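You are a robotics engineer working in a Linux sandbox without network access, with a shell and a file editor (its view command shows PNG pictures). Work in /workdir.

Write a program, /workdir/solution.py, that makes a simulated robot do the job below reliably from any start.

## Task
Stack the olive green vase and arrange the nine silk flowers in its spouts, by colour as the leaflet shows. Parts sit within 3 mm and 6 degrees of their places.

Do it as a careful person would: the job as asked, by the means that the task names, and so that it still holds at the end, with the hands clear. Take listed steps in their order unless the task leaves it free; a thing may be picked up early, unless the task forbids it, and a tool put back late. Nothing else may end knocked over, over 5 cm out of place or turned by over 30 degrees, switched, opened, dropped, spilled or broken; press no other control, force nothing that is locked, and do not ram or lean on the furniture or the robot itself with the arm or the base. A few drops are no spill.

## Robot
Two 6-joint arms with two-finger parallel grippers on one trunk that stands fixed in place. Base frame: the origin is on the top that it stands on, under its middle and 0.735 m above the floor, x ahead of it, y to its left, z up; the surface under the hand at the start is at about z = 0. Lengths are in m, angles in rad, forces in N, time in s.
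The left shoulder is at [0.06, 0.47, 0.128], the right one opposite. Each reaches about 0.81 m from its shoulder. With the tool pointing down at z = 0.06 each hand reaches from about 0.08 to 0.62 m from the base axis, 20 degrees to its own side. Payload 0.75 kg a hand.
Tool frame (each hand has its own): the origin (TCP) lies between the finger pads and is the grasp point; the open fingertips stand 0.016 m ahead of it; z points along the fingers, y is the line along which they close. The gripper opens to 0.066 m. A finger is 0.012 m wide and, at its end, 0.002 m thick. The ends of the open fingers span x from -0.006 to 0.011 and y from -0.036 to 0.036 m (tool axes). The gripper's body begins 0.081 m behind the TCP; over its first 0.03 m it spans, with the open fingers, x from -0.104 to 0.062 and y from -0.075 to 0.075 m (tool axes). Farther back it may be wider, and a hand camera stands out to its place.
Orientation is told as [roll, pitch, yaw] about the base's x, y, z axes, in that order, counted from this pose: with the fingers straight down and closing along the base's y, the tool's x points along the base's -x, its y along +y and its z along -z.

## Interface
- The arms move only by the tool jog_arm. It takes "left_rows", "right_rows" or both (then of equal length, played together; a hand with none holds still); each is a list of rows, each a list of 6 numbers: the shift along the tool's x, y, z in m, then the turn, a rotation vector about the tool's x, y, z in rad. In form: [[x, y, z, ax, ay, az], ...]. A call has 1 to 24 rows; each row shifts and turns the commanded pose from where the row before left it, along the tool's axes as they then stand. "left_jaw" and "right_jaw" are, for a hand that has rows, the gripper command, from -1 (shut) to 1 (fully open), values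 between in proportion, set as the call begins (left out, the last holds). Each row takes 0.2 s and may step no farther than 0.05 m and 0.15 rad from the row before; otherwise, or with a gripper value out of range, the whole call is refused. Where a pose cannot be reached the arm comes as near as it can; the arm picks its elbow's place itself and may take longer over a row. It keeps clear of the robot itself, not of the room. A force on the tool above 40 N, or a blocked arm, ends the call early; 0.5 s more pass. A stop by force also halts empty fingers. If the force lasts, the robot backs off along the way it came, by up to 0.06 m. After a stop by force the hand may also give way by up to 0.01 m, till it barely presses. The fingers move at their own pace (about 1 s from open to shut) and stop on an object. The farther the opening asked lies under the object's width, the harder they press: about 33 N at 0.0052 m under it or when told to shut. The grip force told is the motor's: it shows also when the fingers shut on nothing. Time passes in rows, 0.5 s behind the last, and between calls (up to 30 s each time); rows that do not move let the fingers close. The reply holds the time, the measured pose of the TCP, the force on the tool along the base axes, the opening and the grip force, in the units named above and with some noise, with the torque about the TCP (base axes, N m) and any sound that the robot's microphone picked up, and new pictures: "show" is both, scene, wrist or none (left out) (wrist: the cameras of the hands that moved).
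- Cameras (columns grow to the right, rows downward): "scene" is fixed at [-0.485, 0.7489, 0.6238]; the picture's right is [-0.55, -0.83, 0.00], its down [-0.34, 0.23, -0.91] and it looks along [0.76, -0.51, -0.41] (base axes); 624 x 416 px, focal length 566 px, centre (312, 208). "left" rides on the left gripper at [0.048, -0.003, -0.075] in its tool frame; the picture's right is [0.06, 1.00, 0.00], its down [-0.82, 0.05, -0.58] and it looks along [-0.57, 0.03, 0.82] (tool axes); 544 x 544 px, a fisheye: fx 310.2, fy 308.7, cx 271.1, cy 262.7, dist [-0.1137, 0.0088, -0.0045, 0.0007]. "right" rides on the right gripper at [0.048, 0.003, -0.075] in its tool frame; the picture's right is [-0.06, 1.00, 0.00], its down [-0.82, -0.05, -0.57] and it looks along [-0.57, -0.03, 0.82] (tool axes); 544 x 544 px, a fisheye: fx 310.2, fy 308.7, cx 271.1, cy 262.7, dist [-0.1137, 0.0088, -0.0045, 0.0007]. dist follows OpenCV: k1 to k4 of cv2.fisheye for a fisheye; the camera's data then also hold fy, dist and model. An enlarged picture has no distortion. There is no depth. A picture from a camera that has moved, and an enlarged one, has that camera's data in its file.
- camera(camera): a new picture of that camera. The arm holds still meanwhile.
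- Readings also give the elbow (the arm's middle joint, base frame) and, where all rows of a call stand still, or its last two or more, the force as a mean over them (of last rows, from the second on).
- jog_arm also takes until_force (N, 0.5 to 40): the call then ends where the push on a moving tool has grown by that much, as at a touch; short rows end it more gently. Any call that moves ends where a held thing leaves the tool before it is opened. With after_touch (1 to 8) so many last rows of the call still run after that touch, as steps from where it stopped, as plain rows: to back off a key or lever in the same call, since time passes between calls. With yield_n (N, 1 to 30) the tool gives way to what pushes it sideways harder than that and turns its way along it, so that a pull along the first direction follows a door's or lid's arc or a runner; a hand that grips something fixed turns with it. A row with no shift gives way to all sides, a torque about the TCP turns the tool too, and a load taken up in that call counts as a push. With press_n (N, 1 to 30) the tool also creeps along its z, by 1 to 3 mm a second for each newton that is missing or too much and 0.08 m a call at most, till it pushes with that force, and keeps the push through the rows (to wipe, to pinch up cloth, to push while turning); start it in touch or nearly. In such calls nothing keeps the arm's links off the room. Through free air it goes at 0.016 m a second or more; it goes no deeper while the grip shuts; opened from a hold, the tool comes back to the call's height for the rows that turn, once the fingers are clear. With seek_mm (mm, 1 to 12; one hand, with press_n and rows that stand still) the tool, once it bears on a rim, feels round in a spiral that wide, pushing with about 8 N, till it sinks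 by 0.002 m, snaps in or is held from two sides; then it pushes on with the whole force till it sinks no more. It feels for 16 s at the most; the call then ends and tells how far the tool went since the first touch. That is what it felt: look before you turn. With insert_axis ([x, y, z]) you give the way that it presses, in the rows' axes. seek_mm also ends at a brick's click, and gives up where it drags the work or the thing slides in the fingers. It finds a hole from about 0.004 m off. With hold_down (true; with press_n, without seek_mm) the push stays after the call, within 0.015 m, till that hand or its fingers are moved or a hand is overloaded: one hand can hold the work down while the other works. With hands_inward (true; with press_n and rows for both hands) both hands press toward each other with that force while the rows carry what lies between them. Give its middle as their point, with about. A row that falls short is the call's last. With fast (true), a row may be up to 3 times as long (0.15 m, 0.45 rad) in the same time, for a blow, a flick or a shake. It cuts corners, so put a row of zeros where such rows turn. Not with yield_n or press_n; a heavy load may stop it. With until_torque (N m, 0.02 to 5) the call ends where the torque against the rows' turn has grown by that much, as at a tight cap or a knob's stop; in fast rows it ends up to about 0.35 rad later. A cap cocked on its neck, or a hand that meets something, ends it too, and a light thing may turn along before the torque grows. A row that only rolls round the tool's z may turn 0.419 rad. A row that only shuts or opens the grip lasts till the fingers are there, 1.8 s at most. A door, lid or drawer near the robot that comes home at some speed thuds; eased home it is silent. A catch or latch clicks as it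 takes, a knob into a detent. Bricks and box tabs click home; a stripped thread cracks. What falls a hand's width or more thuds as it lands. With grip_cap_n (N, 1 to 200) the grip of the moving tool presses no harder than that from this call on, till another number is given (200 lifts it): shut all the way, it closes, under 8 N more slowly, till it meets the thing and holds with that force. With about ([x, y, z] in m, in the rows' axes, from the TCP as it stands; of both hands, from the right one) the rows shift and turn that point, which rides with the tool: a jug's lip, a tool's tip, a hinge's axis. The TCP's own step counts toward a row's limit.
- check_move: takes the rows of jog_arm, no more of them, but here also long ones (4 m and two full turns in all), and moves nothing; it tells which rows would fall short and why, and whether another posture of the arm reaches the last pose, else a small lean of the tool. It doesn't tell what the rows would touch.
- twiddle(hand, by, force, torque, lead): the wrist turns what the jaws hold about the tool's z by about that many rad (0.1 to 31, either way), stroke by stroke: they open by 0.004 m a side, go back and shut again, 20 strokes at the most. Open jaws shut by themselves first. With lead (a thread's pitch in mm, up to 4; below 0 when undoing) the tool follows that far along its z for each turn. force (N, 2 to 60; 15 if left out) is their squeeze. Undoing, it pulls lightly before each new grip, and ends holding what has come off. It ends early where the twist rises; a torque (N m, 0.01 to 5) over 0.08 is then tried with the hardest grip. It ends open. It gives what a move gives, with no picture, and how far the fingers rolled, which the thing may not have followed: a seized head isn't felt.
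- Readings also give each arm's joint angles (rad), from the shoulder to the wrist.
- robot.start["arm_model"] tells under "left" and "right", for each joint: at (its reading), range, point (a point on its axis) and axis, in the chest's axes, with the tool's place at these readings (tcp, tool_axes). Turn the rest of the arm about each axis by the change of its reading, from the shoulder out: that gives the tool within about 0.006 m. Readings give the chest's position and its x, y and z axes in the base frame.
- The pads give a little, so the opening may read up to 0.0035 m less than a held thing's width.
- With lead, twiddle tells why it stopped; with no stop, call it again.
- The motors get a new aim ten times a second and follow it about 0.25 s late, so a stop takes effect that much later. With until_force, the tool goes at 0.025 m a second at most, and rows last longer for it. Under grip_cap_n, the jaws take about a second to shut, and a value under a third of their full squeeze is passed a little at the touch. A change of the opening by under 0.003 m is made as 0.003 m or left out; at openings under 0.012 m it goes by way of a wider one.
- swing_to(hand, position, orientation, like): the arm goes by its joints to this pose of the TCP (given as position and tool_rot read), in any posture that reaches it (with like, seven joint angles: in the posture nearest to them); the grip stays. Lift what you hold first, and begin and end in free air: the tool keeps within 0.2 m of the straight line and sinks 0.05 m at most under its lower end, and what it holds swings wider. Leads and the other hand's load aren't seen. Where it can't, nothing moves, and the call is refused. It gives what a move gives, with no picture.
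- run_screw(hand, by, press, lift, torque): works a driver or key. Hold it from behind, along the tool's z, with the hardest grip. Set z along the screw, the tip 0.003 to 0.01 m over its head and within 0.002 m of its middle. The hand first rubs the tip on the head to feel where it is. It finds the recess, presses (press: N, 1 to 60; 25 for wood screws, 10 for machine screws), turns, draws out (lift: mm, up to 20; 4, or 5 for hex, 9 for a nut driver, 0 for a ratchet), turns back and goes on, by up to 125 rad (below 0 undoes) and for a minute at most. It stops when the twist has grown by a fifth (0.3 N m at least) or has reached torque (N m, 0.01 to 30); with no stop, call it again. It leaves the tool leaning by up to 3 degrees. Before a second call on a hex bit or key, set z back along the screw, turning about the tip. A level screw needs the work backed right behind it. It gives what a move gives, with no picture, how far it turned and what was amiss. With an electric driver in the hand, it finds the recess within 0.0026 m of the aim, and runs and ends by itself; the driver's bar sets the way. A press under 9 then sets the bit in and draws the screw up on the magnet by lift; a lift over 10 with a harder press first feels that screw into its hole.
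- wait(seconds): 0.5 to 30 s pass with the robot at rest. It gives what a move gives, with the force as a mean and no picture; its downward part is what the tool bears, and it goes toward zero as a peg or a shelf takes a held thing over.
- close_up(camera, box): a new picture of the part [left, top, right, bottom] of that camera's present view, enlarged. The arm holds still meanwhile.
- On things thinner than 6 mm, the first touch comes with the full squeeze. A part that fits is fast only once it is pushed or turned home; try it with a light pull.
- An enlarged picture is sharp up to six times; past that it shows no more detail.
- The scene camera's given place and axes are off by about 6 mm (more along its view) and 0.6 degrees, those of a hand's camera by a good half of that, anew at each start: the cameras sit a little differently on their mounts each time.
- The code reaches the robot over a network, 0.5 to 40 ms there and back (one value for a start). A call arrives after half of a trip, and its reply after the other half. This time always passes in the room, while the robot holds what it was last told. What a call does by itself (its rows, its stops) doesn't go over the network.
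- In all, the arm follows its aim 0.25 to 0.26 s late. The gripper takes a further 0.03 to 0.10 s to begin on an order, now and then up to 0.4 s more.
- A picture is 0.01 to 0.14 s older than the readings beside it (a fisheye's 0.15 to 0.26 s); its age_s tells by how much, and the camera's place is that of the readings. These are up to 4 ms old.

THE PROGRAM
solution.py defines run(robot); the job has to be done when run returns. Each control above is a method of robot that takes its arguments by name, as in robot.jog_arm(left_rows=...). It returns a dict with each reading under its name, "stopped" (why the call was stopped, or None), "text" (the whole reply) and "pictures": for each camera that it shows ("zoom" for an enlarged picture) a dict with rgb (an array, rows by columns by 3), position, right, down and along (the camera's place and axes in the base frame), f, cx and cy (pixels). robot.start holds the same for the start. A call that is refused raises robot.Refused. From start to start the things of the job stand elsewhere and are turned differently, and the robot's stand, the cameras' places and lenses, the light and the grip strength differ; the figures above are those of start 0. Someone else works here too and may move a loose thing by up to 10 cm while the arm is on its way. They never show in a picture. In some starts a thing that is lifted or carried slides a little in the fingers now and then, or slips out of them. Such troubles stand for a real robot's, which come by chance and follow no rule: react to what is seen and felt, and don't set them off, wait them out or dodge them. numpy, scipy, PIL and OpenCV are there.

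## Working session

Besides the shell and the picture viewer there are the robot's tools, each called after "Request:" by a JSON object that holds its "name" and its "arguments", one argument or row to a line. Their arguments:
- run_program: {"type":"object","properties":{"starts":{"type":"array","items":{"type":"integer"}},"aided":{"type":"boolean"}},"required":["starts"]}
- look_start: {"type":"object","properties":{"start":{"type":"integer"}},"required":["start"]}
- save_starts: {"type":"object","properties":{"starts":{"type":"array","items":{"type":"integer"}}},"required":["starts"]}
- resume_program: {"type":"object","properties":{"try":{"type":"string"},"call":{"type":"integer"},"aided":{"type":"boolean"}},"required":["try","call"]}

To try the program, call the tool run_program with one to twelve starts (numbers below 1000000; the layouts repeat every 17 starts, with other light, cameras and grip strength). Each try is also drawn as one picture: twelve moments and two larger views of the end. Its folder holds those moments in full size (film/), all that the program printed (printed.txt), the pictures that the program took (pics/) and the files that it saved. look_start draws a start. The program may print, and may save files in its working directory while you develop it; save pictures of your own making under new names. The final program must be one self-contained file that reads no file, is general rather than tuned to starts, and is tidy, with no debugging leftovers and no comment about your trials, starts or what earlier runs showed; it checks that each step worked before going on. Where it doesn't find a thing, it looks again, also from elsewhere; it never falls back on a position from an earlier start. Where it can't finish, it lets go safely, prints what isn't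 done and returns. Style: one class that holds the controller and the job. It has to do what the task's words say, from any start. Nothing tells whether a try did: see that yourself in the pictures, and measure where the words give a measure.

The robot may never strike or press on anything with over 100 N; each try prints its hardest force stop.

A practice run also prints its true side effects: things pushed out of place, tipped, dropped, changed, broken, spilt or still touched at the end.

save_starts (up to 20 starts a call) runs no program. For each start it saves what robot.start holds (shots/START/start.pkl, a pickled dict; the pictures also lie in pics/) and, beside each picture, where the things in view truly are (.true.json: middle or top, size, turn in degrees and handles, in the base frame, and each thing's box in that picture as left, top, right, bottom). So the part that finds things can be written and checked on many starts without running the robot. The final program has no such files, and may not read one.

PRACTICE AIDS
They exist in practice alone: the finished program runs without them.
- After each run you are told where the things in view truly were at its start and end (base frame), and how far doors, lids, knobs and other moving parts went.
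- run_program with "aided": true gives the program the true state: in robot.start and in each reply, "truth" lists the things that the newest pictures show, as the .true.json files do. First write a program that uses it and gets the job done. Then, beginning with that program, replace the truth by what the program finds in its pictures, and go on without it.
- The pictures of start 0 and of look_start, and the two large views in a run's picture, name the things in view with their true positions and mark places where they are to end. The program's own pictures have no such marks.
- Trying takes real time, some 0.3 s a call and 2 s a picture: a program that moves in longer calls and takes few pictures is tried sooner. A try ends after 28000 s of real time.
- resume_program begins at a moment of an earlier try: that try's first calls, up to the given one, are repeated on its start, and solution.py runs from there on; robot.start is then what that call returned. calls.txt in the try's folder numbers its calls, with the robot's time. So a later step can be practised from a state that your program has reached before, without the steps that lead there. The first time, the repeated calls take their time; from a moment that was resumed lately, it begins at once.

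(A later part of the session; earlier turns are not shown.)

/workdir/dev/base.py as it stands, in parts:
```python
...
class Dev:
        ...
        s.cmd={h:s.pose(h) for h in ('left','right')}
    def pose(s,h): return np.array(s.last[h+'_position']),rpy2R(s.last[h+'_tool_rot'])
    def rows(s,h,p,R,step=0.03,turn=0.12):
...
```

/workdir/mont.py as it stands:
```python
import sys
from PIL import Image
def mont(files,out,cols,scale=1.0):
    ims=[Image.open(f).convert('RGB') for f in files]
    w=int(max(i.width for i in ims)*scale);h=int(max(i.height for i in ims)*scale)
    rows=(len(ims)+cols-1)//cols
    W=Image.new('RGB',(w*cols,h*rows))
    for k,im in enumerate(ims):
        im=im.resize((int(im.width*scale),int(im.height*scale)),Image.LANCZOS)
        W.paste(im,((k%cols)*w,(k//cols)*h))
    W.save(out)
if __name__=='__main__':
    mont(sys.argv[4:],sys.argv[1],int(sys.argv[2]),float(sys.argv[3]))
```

View /tmp/m.png

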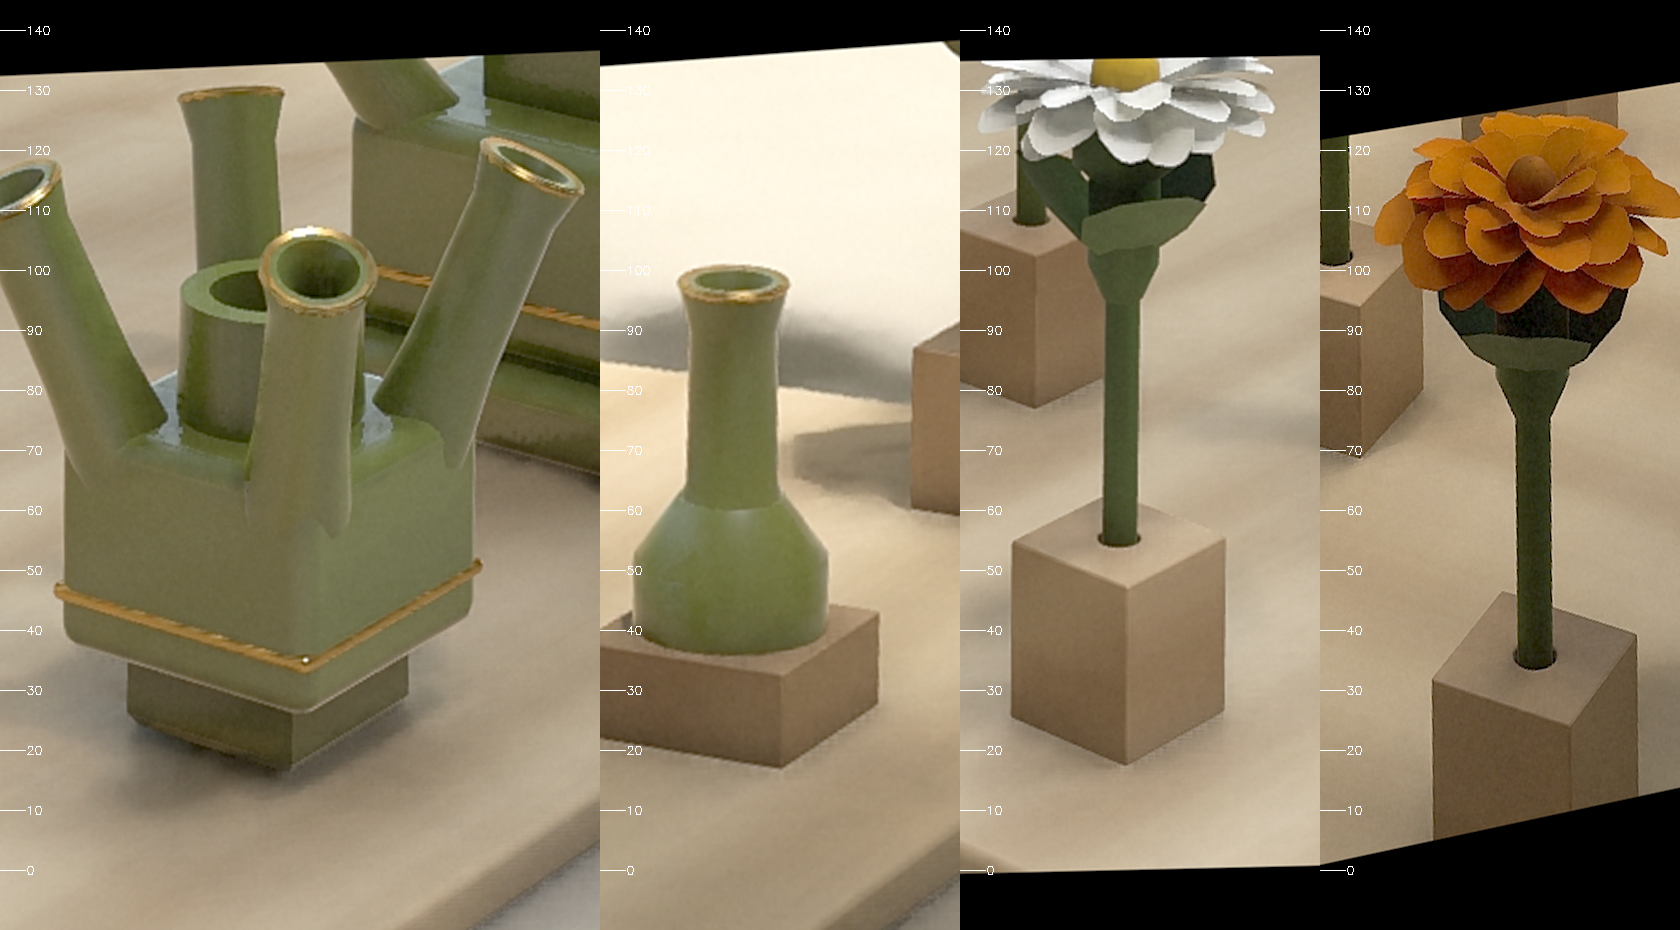

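```bash
cd /workdir; mkdir -p src; cat > src/a_geom.py <<'EOF'
from types import SimpleNamespace as Record

import cv2
import numpy as np
from scipy.spatial.transform import Rotation

MM = 1e-3
DEG = np.pi / 180
UP = np.array([0.0, 0.0, 1.0])


# ---------------------------------------------------------------- rigid motions

def unit(v):
    v = np.asarray(v, float)
    return v / (np.linalg.norm(v, axis=-1, keepdims=True) + 1e-15)


def length(v):
    return np.linalg.norm(v, axis=-1)


def turn(vector):
    """The rotation matrix of a rotation vector."""
    return cv2.Rodrigues(np.asarray(vector, float))[0]


def turn_vector(matrix):
    return Rotation.from_matrix(matrix).as_rotvec()


def pose(position=(0, 0, 0), axes=np.eye(3)):
    out = np.eye(4)
    out[:3, :3], out[:3, 3] = axes, position
    return out


def inverse(frame):
    return pose(-frame[:3, :3].T @ frame[:3, 3], frame[:3, :3].T)


def carry(frame, points):
    """Points given in a frame, told in that frame's parent."""
    return np.asarray(points, float) @ frame[:3, :3].T + frame[:3, 3]


def axes_along(z, x_hint):
    z = unit(z)
    x = unit(np.asarray(x_hint, float) - z * np.dot(x_hint, z))
    return np.stack([x, np.cross(z, x), z], axis=1)


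def nudge(frame, twist):
    """A frame shifted and turned along its own axes."""
    return frame @ pose(twist[:3], turn(twist[3:]))


def twist_between(start, end):
    step = inverse(start) @ end
    return np.r_[step[:3, 3], turn_vector(step[:3, :3])]


def shifted(frame, shift):
    return pose(frame[:3, 3] + shift, frame[:3, :3])
EOF
cat > src/b_shape.py <<'EOF'


# ---------------------------------------------------------------- shapes of the parts

def lathe(profile, sides=20):
    """The rings of a round convex body from (height, radius) pairs in mm."""
    angle = np.arange(sides) * 2 * np.pi / sides
    return np.array([np.c_[r * np.cos(angle), r * np.sin(angle), np.full(sides, z)]
                     for z, r in profile]) * MM


def block(half, low, high, round_by=0.0):
    """The rings of a square block with rounded edges, in mm."""
    signs = np.array([[1, 1], [-1, 1], [-1, -1], [1, -1]], float)
    if not round_by:
        return np.array([np.c_[signs * half, np.full(4, z)] for z in (low, high)]) * MM
    angle = (np.arange(4)[:, None] * 90 + np.array([0, 30, 60, 90])).ravel() * DEG
    corners = np.repeat(signs, 4, axis=0) * (half - round_by)
    rings = []
    for lift in np.array([-80, -55, -28, -0.01, 0.01, 28, 55, 80]) * DEG:
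        z = (high - round_by if lift > 0 else low + round_by) + round_by * np.sin(lift)
        reach = round_by * np.cos(lift) * np.c_[np.cos(angle), np.sin(angle)]
        rings.append(np.c_[corners + reach, np.full(16, z)])
    return np.array(rings) * MM


def shape(pieces):
    """A shape from (rings, kind) pieces, each of them convex.

    Kinds: 'green' and 'plain' bodies show outlines and creases, 'smooth' green ones only
    outlines along their length, 'mute' ones only hide what is behind them; 'mouth' and
    'hole' are outlines drawn on a face, green or dark inside.
    """
    points, edges, faces, normals, offsets, firsts, kinds, balls = [], [], [], [], [], [], [], []
    point_count = face_count = 0
    for rings, kind in pieces:
        m, n = rings.shape[:2]
        after = np.roll(rings, -1, axis=1)
        walls = np.cross(after[1:] - rings[:-1], rings[1:] - after[:-1]).reshape(-1, 3)
        caps = [np.cross(rings[k], after[k]).sum(0) * sign for k, sign in ((0, -1), (-1, 1))]
        facing = unit(np.vstack([walls, caps]))
        corners = rings.reshape(-1, 3)
        i, j = np.divmod(np.arange(m * n), n)
        below = np.where(i == 0, len(walls), (i - 1) * n + j)
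        above = np.where(i == m - 1, len(walls) + 1, i * n + j)
        around = np.c_[i * n + j, i * n + (j + 1) % n, below, above]
        along = np.c_[i * n + j, (i + 1) * n + j, i * n + (j - 1) % n, i * n + j][:-n]
        chosen = {'mute': around[:0], 'smooth': along, 'mouth': around[-n:],
                  'hole': around[-n:]}.get(kind, np.vstack([around, along]))
        points.append(corners)
        edges.append(chosen[:, :2] + point_count)
        faces.append(chosen[:, 2:] + face_count)
        kinds += [kind] * len(chosen)
        normals.append(facing)
        offsets.append((facing @ corners.T).max(1))
        firsts.append(face_count)
        balls.append(np.r_[corners.mean(0), length(corners - corners.mean(0)).max()])
        point_count, face_count = point_count + len(corners), face_count + len(facing)
    return Record(points=np.vstack(points), edges=np.vstack(edges), faces=np.vstack(faces),
                  kinds=np.array(kinds), normals=np.vstack(normals), offsets=np.hstack(offsets),
                  firsts=np.r_[firsts, face_count], balls=np.array(balls))


def crosses(body, eye, ends):
    """For each end, whether the straight way to it from the eye passes through the body."""
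    hit = np.zeros(len(ends), bool)
    way = ends - eye
    span = (way * way).sum(1) + 1e-12
    for k, ball in enumerate(body.balls):
        nearest = np.clip(way @ (ball[:3] - eye) / span, 0, 1)
        near = np.flatnonzero(~hit & (length(eye + nearest[:, None] * way - ball[:3]) < ball[3]))
        if len(near):
            part = slice(body.firsts[k], body.firsts[k + 1])
            rate = way[near] @ body.normals[part].T
            at = (body.offsets[part] - body.normals[part] @ eye) / np.where(rate == 0, 1e-15, rate)
            enter = np.where(rate < 0, at, 0).max(1)
            leave = np.where(rate >= 0, at, 1).min(1)
            hit[near] = np.maximum(enter, 0) < np.minimum(leave, 1)
    return hit
EOF
cat > src/d_vision.py <<'EOF'


# ---------------------------------------------------------------- pictures

def lens_of(picture):
    return Record(f=np.array([picture['f'], picture.get('fy', picture['f'])], float),
                  centre=np.array([picture['cx'], picture['cy']], float) - 0.5,
                  dist=picture['dist'] if picture.get('model') == 'fisheye' else None,
                  size=np.array(picture['rgb'].shape[1::-1]))


def camera_of(picture):
    axes = np.stack([picture['right'], picture['down'], picture['along']], axis=1)
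    return pose(picture['position'], Rotation.from_matrix(axes).as_matrix())


def bend(lens, angle):
    return angle * np.polyval(np.r_[lens.dist[::-1], 1], angle ** 2)


def project(lens, points):
    """Pixels of points that are given in the camera's frame."""
    points = np.asarray(points, float)
    if lens.dist is None:
        scale = 1 / np.maximum(points[..., 2], 1e-4)
    else:
        radius = length(points[..., :2]) + 1e-12
        scale = bend(lens, np.minimum(np.arctan2(radius, points[..., 2]), 1.5)) / radius
    return lens.centre + lens.f * points[..., :2] * scale[..., None]


def rays(lens, pixels):
    """Unit directions of pixels in the camera's frame."""
    flat = (np.asarray(pixels, float) - lens.centre) / lens.f
    if lens.dist is not None:
        radius = length(flat) + 1e-12
        table = np.linspace(0, 1.4, 300)
        flat = flat * (np.tan(np.interp(radius, bend(lens, table), table)) / radius)[..., None]
    return unit(np.concatenate([flat, np.ones_like(flat[..., :1])], axis=-1))


def in_picture(lens, pixels, margin=3):
    inside = ((pixels > margin) & (pixels < lens.size - 1 - margin)).all(-1)
    if lens.dist is not None:
        inside &= length(pixels - lens.centre) < 0.94 * lens.f[0] - margin
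    return inside


def pick(image, pixels):
    """An image's values at an (n, m, 2) array of pixels."""
    pixels = pixels.astype(np.float32)
    return cv2.remap(image, pixels[..., 0], pixels[..., 1], cv2.INTER_LINEAR,
                     borderMode=cv2.BORDER_REPLICATE)


def view_of(picture):
    """A picture made ready for edge finding: layers of brightness and of greenness."""
    rgb = picture['rgb']
    soft = np.log(cv2.GaussianBlur(rgb.astype(np.float32), (0, 0), 0.8) + 8)
    green = soft @ np.float32([-1.0, 1.35, -0.35])
    bright = np.sqrt(np.exp(soft) @ np.float32([0.35, 0.45, 0.2])) / 5
    return Record(rgb=rgb, lens=lens_of(picture), camera=camera_of(picture), soft=soft,
                  layers=np.dstack([bright, green]))


def outline(lens, body, frame, screens=(), spacing=5.0):
    """Points on the edges of a body that the camera can see.

    frame is the body's pose in the camera's frame; screens are (shape, pose) pairs of
    other things that may hide it.
    """
    eye = inverse(frame)[:3, 3]
    a, b = body.points[body.edges[:, 0]], body.points[body.edges[:, 1]]
    sides = body.normals[body.faces]
    front = np.einsum('ijk,ik->ij', sides, unit(eye - a))
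    drawn = np.isin(body.kinds, ('mouth', 'hole'))
    contour = (front[:, 0] > 0) != (front[:, 1] > 0)
    crease = (front.min(1) > 0) & ((sides[:, 0] * sides[:, 1]).sum(1) < 0.5)
    index = np.flatnonzero(np.where(drawn, front[:, 1] > 0.3, contour | crease))
    span = length(project(lens, carry(frame, a[index])) - project(lens, carry(frame, b[index])))
    count = np.floor(np.minimum(span, 900) / spacing + index * 0.618 % 1).astype(int)
    share = (np.arange(count.sum()) - np.repeat(count.cumsum() - count, count) + 0.5)
    share /= np.repeat(count, count)
    index = np.repeat(index, count)
    points = a[index] + share[:, None] * (b - a)[index]
    tangent = unit((b - a)[index])
    outward = unit(np.cross(tangent, points - eye))
    lean = np.where(drawn[index, None], sides[index, 0], sides[index].sum(1))
    outward *= np.sign((outward * lean).sum(1))[:, None]
    seen = carry(frame, points)
    keep = (seen[:, 2] > 0.01) & in_picture(lens, project(lens, seen))
    keep &= ~crosses(body, eye, points + 0.25 * MM * unit(sides[index].sum(1)))
    behind = eye + 3 * (points + 0.7 * MM * outward - eye)
    free = contour[index] & ~crosses(body, eye, behind)
    for screen, place in screens:
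        into = inverse(place) @ frame
        keep &= ~crosses(screen, carry(into, eye), carry(into, points + 0.25 * MM * outward))
        free &= ~crosses(screen, carry(into, eye), carry(into, behind))
    kinds = body.kinds[index]
    green = (free & np.isin(kinds, ('green', 'smooth'))) | (kinds == 'mouth')
    return Record(points=points[keep], tangent=tangent[keep], outward=outward[keep],
                  green=green[keep], edge=index[keep], share=share[keep])


def on_picture(lens, edge, frame):
    """Pixels and outward pixel normals of outline points."""
    pixels = project(lens, carry(frame, edge.points))
    along = unit(project(lens, carry(frame, edge.points + 1e-4 * edge.tangent)) - pixels)
    away = project(lens, carry(frame, edge.points + 1e-4 * edge.outward)) - pixels
    normal = along[:, ::-1] * [1, -1]
    return pixels, normal * np.sign((normal * away).sum(1))[:, None]


def edge_strength(slope, green):
    """How much outward slopes of the two layers look like edges, from 0 to 1."""
    bright, colour = np.abs(slope[..., 0]), -slope[..., 1]
    falling = np.maximum(colour, 0)
    strength = np.where(green, falling + np.minimum(0.5 * bright, 2 * falling),
                        np.hypot(bright, 0.4 * colour))
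    return strength


def find_edges(view, pixels, normal, green, reach):
    """How far out along each normal the picture's edge lies, and how clear it is."""
    steps = np.arange(-int(reach) - 2, int(reach) + 3, dtype=float)
    line = pixels[:, None] + steps[:, None] * normal[:, None]
    side = normal[:, None, ::-1] * [1.5, -1.5]
    profile = sum(pick(view.layers, line + k * side) for k in (-1, 0, 1)) / 3
    strength = edge_strength((profile[:, 2:] - profile[:, :-2]) / 2, green[:, None])
    middle = strength[:, 1:-1]
    peak = (middle >= strength[:, :-2]) & (middle > strength[:, 2:])
    worth = peak * middle / (middle + 0.04) * np.exp(-0.5 * (steps[2:-2] / (0.7 * reach)) ** 2)
    best = worth.argmax(1)
    left, top, right = (strength[np.arange(len(best)), best + k] for k in range(3))
    fine = 0.5 * (left - right) / np.minimum(left - 2 * top + right, -1e-9)
    clear = (worth.max(1) > 0) * top ** 2 / (top ** 2 + 0.025 ** 2)
    return steps[best + 2] + np.clip(fine, -0.5, 0.5), clear


def best_shift(view, pixels, normal, green, reach, step=2):
    """The shift in pixels at which an outline lies best on the picture's edges, and its score."""
    if not hasattr(view, 'slopes'):
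        soft = cv2.GaussianBlur(view.layers, (0, 0), 1.3)
        view.slopes = np.dstack([cv2.Sobel(soft, -1, 1, 0), cv2.Sobel(soft, -1, 0, 1)]) / 8
    grid = np.arange(-(int(reach) // step), int(reach) // step + 1) * step
    shifts = np.stack(np.meshgrid(grid, grid), axis=-1).reshape(-1, 2)
    few = slice(None, None, max(1, len(pixels) // 150))
    slopes = pick(view.slopes, pixels[few, None] + shifts)
    x, y = (normal[few, k, None, None].astype(np.float32) for k in (0, 1))
    across = edge_strength(slopes[..., :2] * x + slopes[..., 2:] * y, green[few, None])
    along = length(slopes[..., :2] * y - slopes[..., 2:] * x)
    score = (across / (across + 2 * along + 0.025)).mean(0)
    best = (score * (1 - 0.1 * (length(shifts) / max(reach, 1)) ** 2)).argmax()
    return shifts[best], score[best]


def pixel_rates(lens, points, normal, frame):
    """How outline points move along their normals with a twist of the body's frame."""
    base = project(lens, carry(frame, points))
    return np.stack([((project(lens, carry(nudge(frame, step), points)) - base) * normal).sum(1)
                     for step in np.eye(6) * 1e-5], axis=1) / 1e-5


def track(view, body, frame, stiffness, screens=(), search=0, reaches=(9, 6, 4, 3, 2.5)):
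    """Fit a body's pose in the camera's frame to the picture.

    stiffness is the inverse covariance of the given pose, as a twist along its own axes.
    The result tells the pose, the share of the outline that was found, and how firmly the
    picture fixes the pose.
    """
    lens, given = view.lens, frame
    fit = Record(frame=frame, match=0.0, count=0, firmness=np.zeros((6, 6)))
    for stage, reach in enumerate(reaches):
        edge = outline(lens, body, frame, screens)
        if len(edge.points) < 12:
            return fit
        if search and not stage:
            pixels, normal = on_picture(lens, edge, frame)
            shift, _ = best_shift(view, pixels, normal, edge.green, search)
            rates = pixel_rates(lens, edge.points, normal, frame)
            frame = nudge(frame, np.linalg.solve(rates.T @ rates / 100 + stiffness,
                                                 rates.T @ (normal @ shift) / 100))
        for _ in range(2):
            pixels, normal = on_picture(lens, edge, frame)
            gap, clear = find_edges(view, pixels, normal, edge.green, reach)
            rates = pixel_rates(lens, edge.points, normal, frame)
            drift, step, scale = twist_between(given, frame), np.zeros(6), 0.3 * reach
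            for _ in range(4):
                weight = clear / (1 + ((gap - rates @ step) / scale) ** 2) ** 2 / (8 * scale ** 2)
                firmness = rates.T @ (rates * weight[:, None])
                step = np.linalg.solve(firmness + stiffness,
                                       rates.T @ (weight * gap) - stiffness @ drift)
            frame = nudge(frame, step)
    found = (np.abs(gap - rates @ step) < 1.5) & (clear > 0.25)
    return Record(frame=frame, match=found.mean(), count=len(found), firmness=firmness)


def stiffness_of(*spread):
    """The stiffness for spreads in mm (three of them) and in degrees (three)."""
    return np.diag(1 / (np.array(spread) * np.repeat([MM, DEG], 3)) ** 2)
EOF
cat > dev/dims.py <<'EOF'
import sys,pickle,glob,json
exec(''.join(open('/workdir/src/'+f).read() for f in('a_geom.py','b_shape.py','d_vision.py')))
def spout_frame(r,z,tilt,k):
    a=(45+90*k)*DEG; o=np.array([np.cos(a),np.sin(a),0])
    return pose((o*r+UP*z)*MM,axes_along(o*np.sin(tilt*DEG)+UP*np.cos(tilt*DEG),o))
def spout(F,P,L):
    return [(carry(F,lathe([(-L,P['r_root']),(-P['flare'],P['r_tube'])])),'smooth'),(carry(F,lathe([(-P['flare'],P['r_tube']),(-1.2,P['r_flare'])])),'smooth'),
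            (carry(F,lathe([(-1.2,P['r_rim']),(-0.1,P['r_rim'])])),'mute'),(carry(F,lathe([(-0.1,P['r_in']),(0,P['r_in'])])),'mouth')]
def hole(r): return r
def vase(P):
    p=[(block(P['pl'],0,P['plh'],P['plr']),'green'),(block(P['b'],P['b0'],P['bh'],P['br']),'green'),(block(P['c'],P['bh']-2,P['ch']),'green'),(block(P['s'],P['ch'],P['ch']+.05),'hole')]
    for k in range(4): p+=spout(spout_frame(P['sr'],P['sz'],P['st'],k),P,55)
    return shape(p)
def tier(P):
    p=[(block(P['pl'],0,P['b0']+1),'green'),(block(P['b'],P['b0'],P['bh'],P['br']),'green'),(lathe([(P['bh']-2,P['c']),(P['ch'],P['c'])],32),'green'),(lathe([(P['ch'],P['s']),(P['ch']+.05,P['s'])],32),'hole')]
    for k in range(4): p+=spout(spout_frame(P['sr'],P['sz'],P['st'],k),P,50)
    return shape(p)
def neck(P):
    p=[(lathe([(P['z0'],P['rb']),(P['z1'],P['rb']),(P['z2'],P['r2'])],32),'green')]+spout(pose([0,0,P['sz']*MM]),P,42)
    p+=[(block(P['h'],0,P['hh']),'plain')]
    return shape(p)
def flower(P):
    p=[(block(P['h'],0,30),'plain'),(lathe([(29,P['r']),(P['z1'],P['r'])]),'smooth'),(lathe([(P['z1'],P['r']),(P['z2'],P['r2'])]),'smooth'),(lathe([(P['z2'],6),(95,16),(104,22),(112,18)]),'mute')]
    return shape(p)
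SP=dict(r_root=7.5,r_tube=7.3,flare=6,r_flare=8.6,r_rim=9.3,r_in=7.3)
MODELS=dict(vase=(vase,dict(pl=50,plh=12,plr=4,b=42,b0=12,bh=54,br=4,c=24,ch=68,s=17.5,sr=80,sz=93,st=38,**SP),[0.252,-0.028]),
 tier=(tier,dict(pl=17,b=25,b0=14,bh=52,br=4,c=15,ch=70,s=10.5,sr=46,sz=90.5,st=25,**SP),[0.186,0.137]),
 neck=(neck,dict(z0=14,rb=16.3,z1=27,z2=38,r2=8.5,sz=74,h=19,hh=14,**SP),[0.254,-0.206]),
 flower=(flower,dict(h=13,r=3,z1=70,z2=78,r2=6),[0.362,-0.229]))
def draw(view,body,frame,screens=(),im=None):
    im=(255*(view.rgb[...,::-1]/255.)**0.7).astype(np.uint8).copy() if im is None else im
    e=outline(view.lens,body,frame,screens,3)
    px,_=on_picture(view.lens,e,frame)
    for p,g in zip(px,e.green):
        if in_picture(view.lens,p,0): im[int(round(p[1])),int(round(p[0]))]=(255,0,255) if g else (255,255,0)
    return im
def bundle(name,items,P,iters=8,fixed=(),reach=(8,6,5,4,3,3,2.5,2.5)):
    mk=MODELS[name][0]; keys=[k for k in P if k not in fixed]; P0=dict(P)
    for it in range(iters):
        body=mk(P); dv=[(mk({**P,k:P[k]+0.01}).points-body.points)/0.01 for k in keys]
        H=np.eye(len(keys))*0.3; g=np.zeros(len(keys)); ms=[]; rc=reach[min(it,len(reach)-1)]
        for I in items:
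            v=I['view']; fit=track(v,body,I['frame'],I['stiff'],reaches=(rc,max(2.5,rc*0.7))); I['frame']=F=fit.frame; I['fit']=fit; ms.append(fit.match)
            if fit.match<0.25: continue
            e=outline(v.lens,body,F); px,n=on_picture(v.lens,e,F); gap,cl=find_edges(v,px,n,e.green,rc)
            A=pixel_rates(v.lens,e.points,n,F); a,b=body.edges[e.edge].T
            B=np.stack([((project(v.lens,carry(F,e.points+0.01*(d[a]*(1-e.share[:,None])+d[b]*e.share[:,None])))-px)*n).sum(1)/0.01 for d in dv],1)
            w=cl/(1+(gap/(0.45*rc))**2)**2; S=np.linalg.inv(A.T@(A*w[:,None])+I['stiff']*8); C=A.T@(B*w[:,None])
            H+=B.T@(B*w[:,None])-C.T@S@C; g+=B.T@(w*gap)-C.T@S@(A.T@(w*gap))
        d=np.linalg.solve(H+np.eye(len(keys))*3,g)
        for k,x in zip(keys,d): P[k]+=1.3*x
    print(name,'match',np.round(np.percentile(ms,[0,25,50,100]),2),{k:round(float(v),2) for k,v in P.items()})
    return P
def load(name,runs):
    mk,P,xy=MODELS[name]; body=mk(P); items=[]
    for r in runs:
        for l in pickle.load(open(r+'/log.pkl','rb')):
            if l['tag']!=name or l['box'] is None or (name=='flower' and l['cam']=='scene'): continue
            v=view_of(l['pic']); W=pose([*xy,0.01],turn(UP*-78*DEG)); F=inverse(v.camera)@W
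            st=stiffness_of(10,10,10,3,3,3) if l['cam']!='scene' else stiffness_of(8,8,8,.5,.5,.5)
            if l['cam']=='scene':
                d=F[:3,:3].T@unit(F[:3,3]); st[:3,:3]+=np.outer(d,d)/(0.3*MM)**2
            fit=track(v,body,F,st,search=80,reaches=(14,10,8,6,4))
            items.append(dict(view=v,frame=fit.frame,stiff=st,log=l,run=r,W=W))
    return items
if __name__=='__main__':
    name=sys.argv[1]; items=load(name,glob.glob('/workdir/runs/006*'))
    P=bundle(name,items,dict(MODELS[name][1]),14,fixed=sys.argv[2:]+['r_rim'],reach=(10,10,8,8,6,6,5,4,3,3,2.5))
    body=MODELS[name][0](P); print(np.ptp(body.points,axis=0))
    pickle.dump((P,[(I['run'],I['log']['cam'],I['log']['read'],I['view'].camera,I['W']@inverse(I['frame']),I['fit'].match) for I in items]),open(f'/tmp/{name}.pkl','wb'))
    its=[I for I in items if I['log']['cam']!='scene']; its=[its[i] for i in np.linspace(0,len(its)-1,3).astype(int)]
    cv2.imwrite(f'/tmp/{name}.png',np.hstack([draw(I['view'],body,I['frame']) for I in its]))
EOF
(time python3 dev/dims.py vase pl) & python3 dev/dims.py tier b; wait;  python3 dev/dims.py neck sz & python3 dev/dims.py flower; wait; python3 mont.py /tmp/m.png 1 1 /tmp/{vase,tier,neck}.png
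```

```text
tier match [0.77 0.82 0.83 0.89] {'pl': 15.2, 'b': 25.0, 'b0': 19.76, 'bh': 49.71, 'br': 1.87, 'c': 15.26, 'ch': 70.35, 's': 10.27, 'sr': 44.59, 'sz': 89.26, 'st': 24.64, 'r_root': 7.87, 'r_tube': 6.74, 'flare': 10.2, 'r_flare': 8.53, 'r_rim': 9.3, 'r_in': 7.21}
[0.08066883 0.08066883 0.09304214]
vase match [0.38 0.88 0.92 0.96] {'pl': 50.0, 'plh': 12.15, 'plr': -2.43, 'b': 45.21, 'b0': 11.18, 'bh': 52.84, 'br': 7.03, 'c': 25.46, 'ch': 68.58, 's': 17.21, 'sr': 78.98, 'sz': 90.7, 'st': 36.11, 'r_root': 7.98, 'r_tube': 6.65, 'flare': 10.4, 'r_flare': 8.5, 'r_rim': 9.3, 'r_in': 7.33}
[0.12849703 0.12849703 0.09853196]
flower match [0.89 0.92 0.94 0.98] {'h': 13.02, 'r': 2.74, 'z1': 71.05, 'z2': 78.06, 'r2': 5.85}
[0.044 0.044 0.112]
neck match [0.56 0.84 0.87 0.96] {'z0': 14.0, 'rb': 16.27, 'z1': 27.37, 'z2': 38.06, 'r2': 8.02, 'sz': 74.0, 'h': 18.61, 'hh': 15.5, 'r_root': 8.13, 'r_tube': 6.6, 'flare': 8.38, 'r_flare': 9.41, 'r_rim': 9.3, 'r_in': 7.14}
[0.03721869 0.03721869 0.074     ]
real	0m16.833s
user	0m16.738s
sys	0m0.904s
```

View /tmp/m.png

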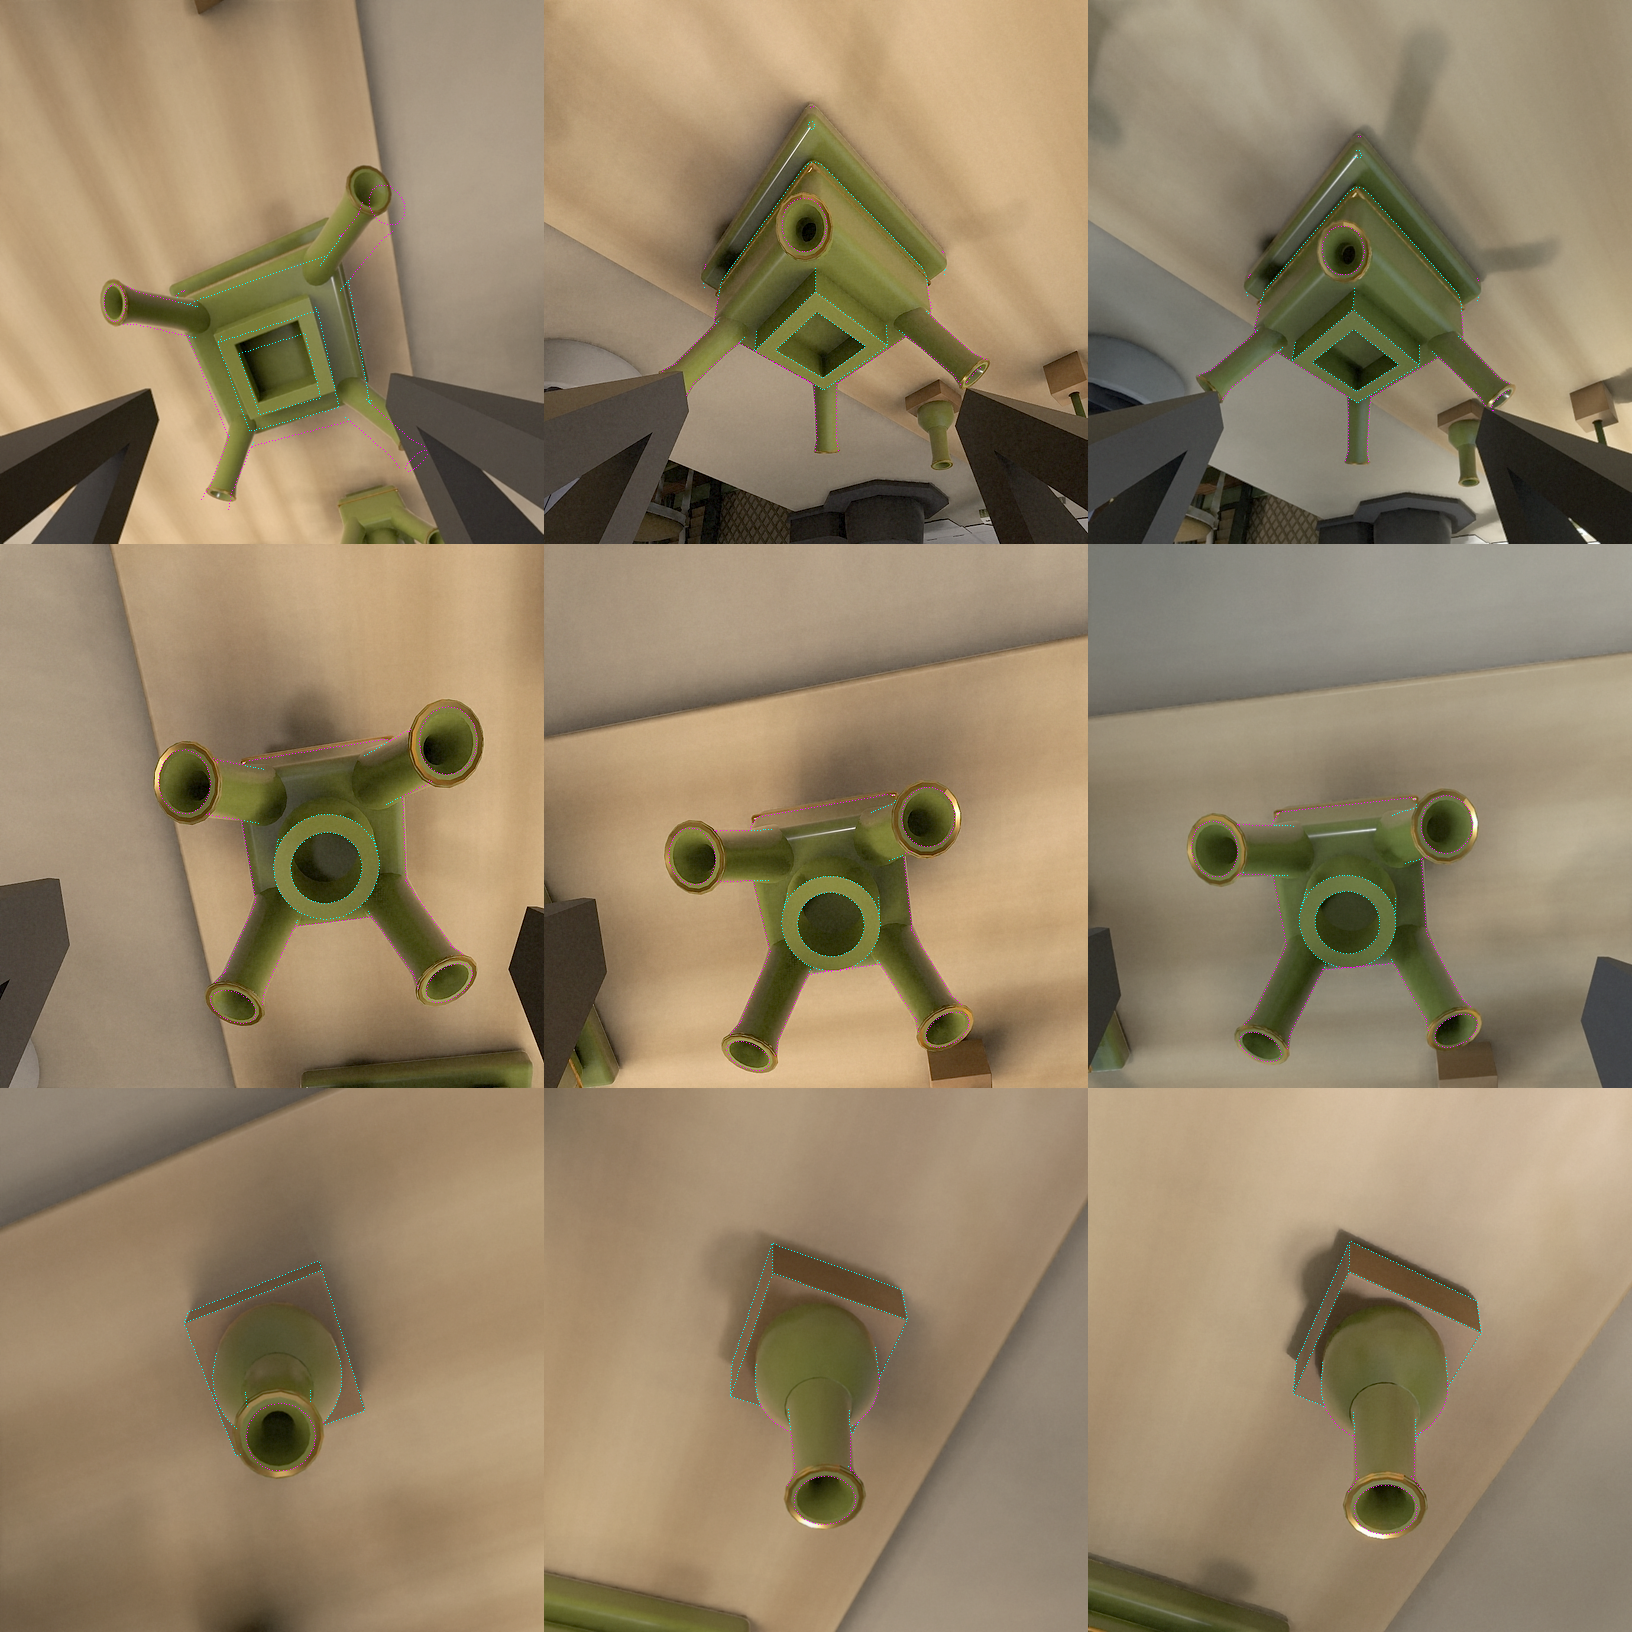

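```bash
cd /workdir; python3 - <<'EOF'
import re
s=open('dev/dims.py').read()
s=s.replace("""(block(P['s'],P['ch'],P['ch']+.05),'hole')]""","""(block(P['s'],P['ch'],P['ch']+.05),'hole'),(block(P['bb'],P['bz']-.9,P['bz']+.9,.85),'plain')]""")
s=s.replace("""(P['ch']+.05,P['s'])],32),'hole')]""","""(P['ch']+.05,P['s'])],32),'hole'),(block(P['bb'],P['bz']-.9,P['bz']+.9,.85),'plain')]""")
s=s.replace("SP=dict(r_root=7.5,r_tube=7.3,flare=6,r_flare=8.6,r_rim=9.3,r_in=7.3)","SP=dict(r_root=8,r_tube=6.7,flare=9,r_flare=8.6,r_rim=9.3,r_in=7.3)")
s=s.replace("pl=50,plh=12,plr=4,b=42,b0=12,bh=54,br=4,c=24,ch=68,s=17.5,sr=80,sz=93,st=38","pl=52,plh=13,plr=3,b=44.5,b0=13,bh=54,br=4,c=25.5,ch=69,s=17.3,sr=79.3,sz=93,st=36,bb=45.5,bz=20")
s=s.replace("pl=17,b=25,b0=14,bh=52,br=4,c=15,ch=70,s=10.5,sr=46,sz=90.5,st=25","pl=16.5,b=25,b0=14,bh=52,br=3,c=15.3,ch=72,s=10.3,sr=44.8,sz=91,st=25,bb=26,bz=22")
s=s.replace("reach=(10,10,8,8,6,6,5,4,3,3,2.5)","reach=(6,6,6,5,5,4,4,4,3,3,2.5)").replace("1]),14,","1]),24,")
s=s.replace("its=[I for I in items if I['log']['cam']!='scene']; its=[its[i] for i in np.linspace(0,len(its)-1,3).astype(int)]","its=[I for I in items if I['log']['cam']=='scene']+[items[3]]")
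s=s.replace("draw(I['view'],body,I['frame']) for","draw(I['view'],body,I['frame'])[:416] for")
open('dev/dims.py','w').write(s)
EOF
python3 dev/dims.py vase sr sz & python3 dev/dims.py tier sr sz; wait; python3 mont.py /tmp/m.png 1 1 /tmp/{vase,tier}.png
```

```text
tier match [0.75 0.81 0.83 0.89] {'pl': 15.5, 'b': 25.33, 'b0': 13.48, 'bh': 51.79, 'br': 3.4, 'c': 15.42, 'ch': 71.52, 's': 10.37, 'sr': 44.8, 'sz': 91.0, 'st': 24.39, 'bb': 26.16, 'bz': 23.02, 'r_root': 7.85, 'r_tube': 6.75, 'flare': 9.66, 'r_flare': 9.11, 'r_rim': 9.3, 'r_in': 7.35}
[0.08097961 0.08097961 0.09474892]
vase match [0.67 0.87 0.92 0.97] {'pl': 53.52, 'plh': 12.95, 'plr': 2.59, 'b': 45.79, 'b0': 12.29, 'bh': 55.06, 'br': 8.49, 'c': 25.62, 'ch': 70.54, 's': 17.32, 'sr': 79.3, 'sz': 93.0, 'st': 35.52, 'bb': 45.55, 'bz': 18.94, 'r_root': 7.98, 'r_tube': 6.7, 'flare': 10.48, 'r_flare': 8.66, 'r_rim': 9.3, 'r_in': 7.41}
[0.12899769 0.12899769 0.09828196]
```

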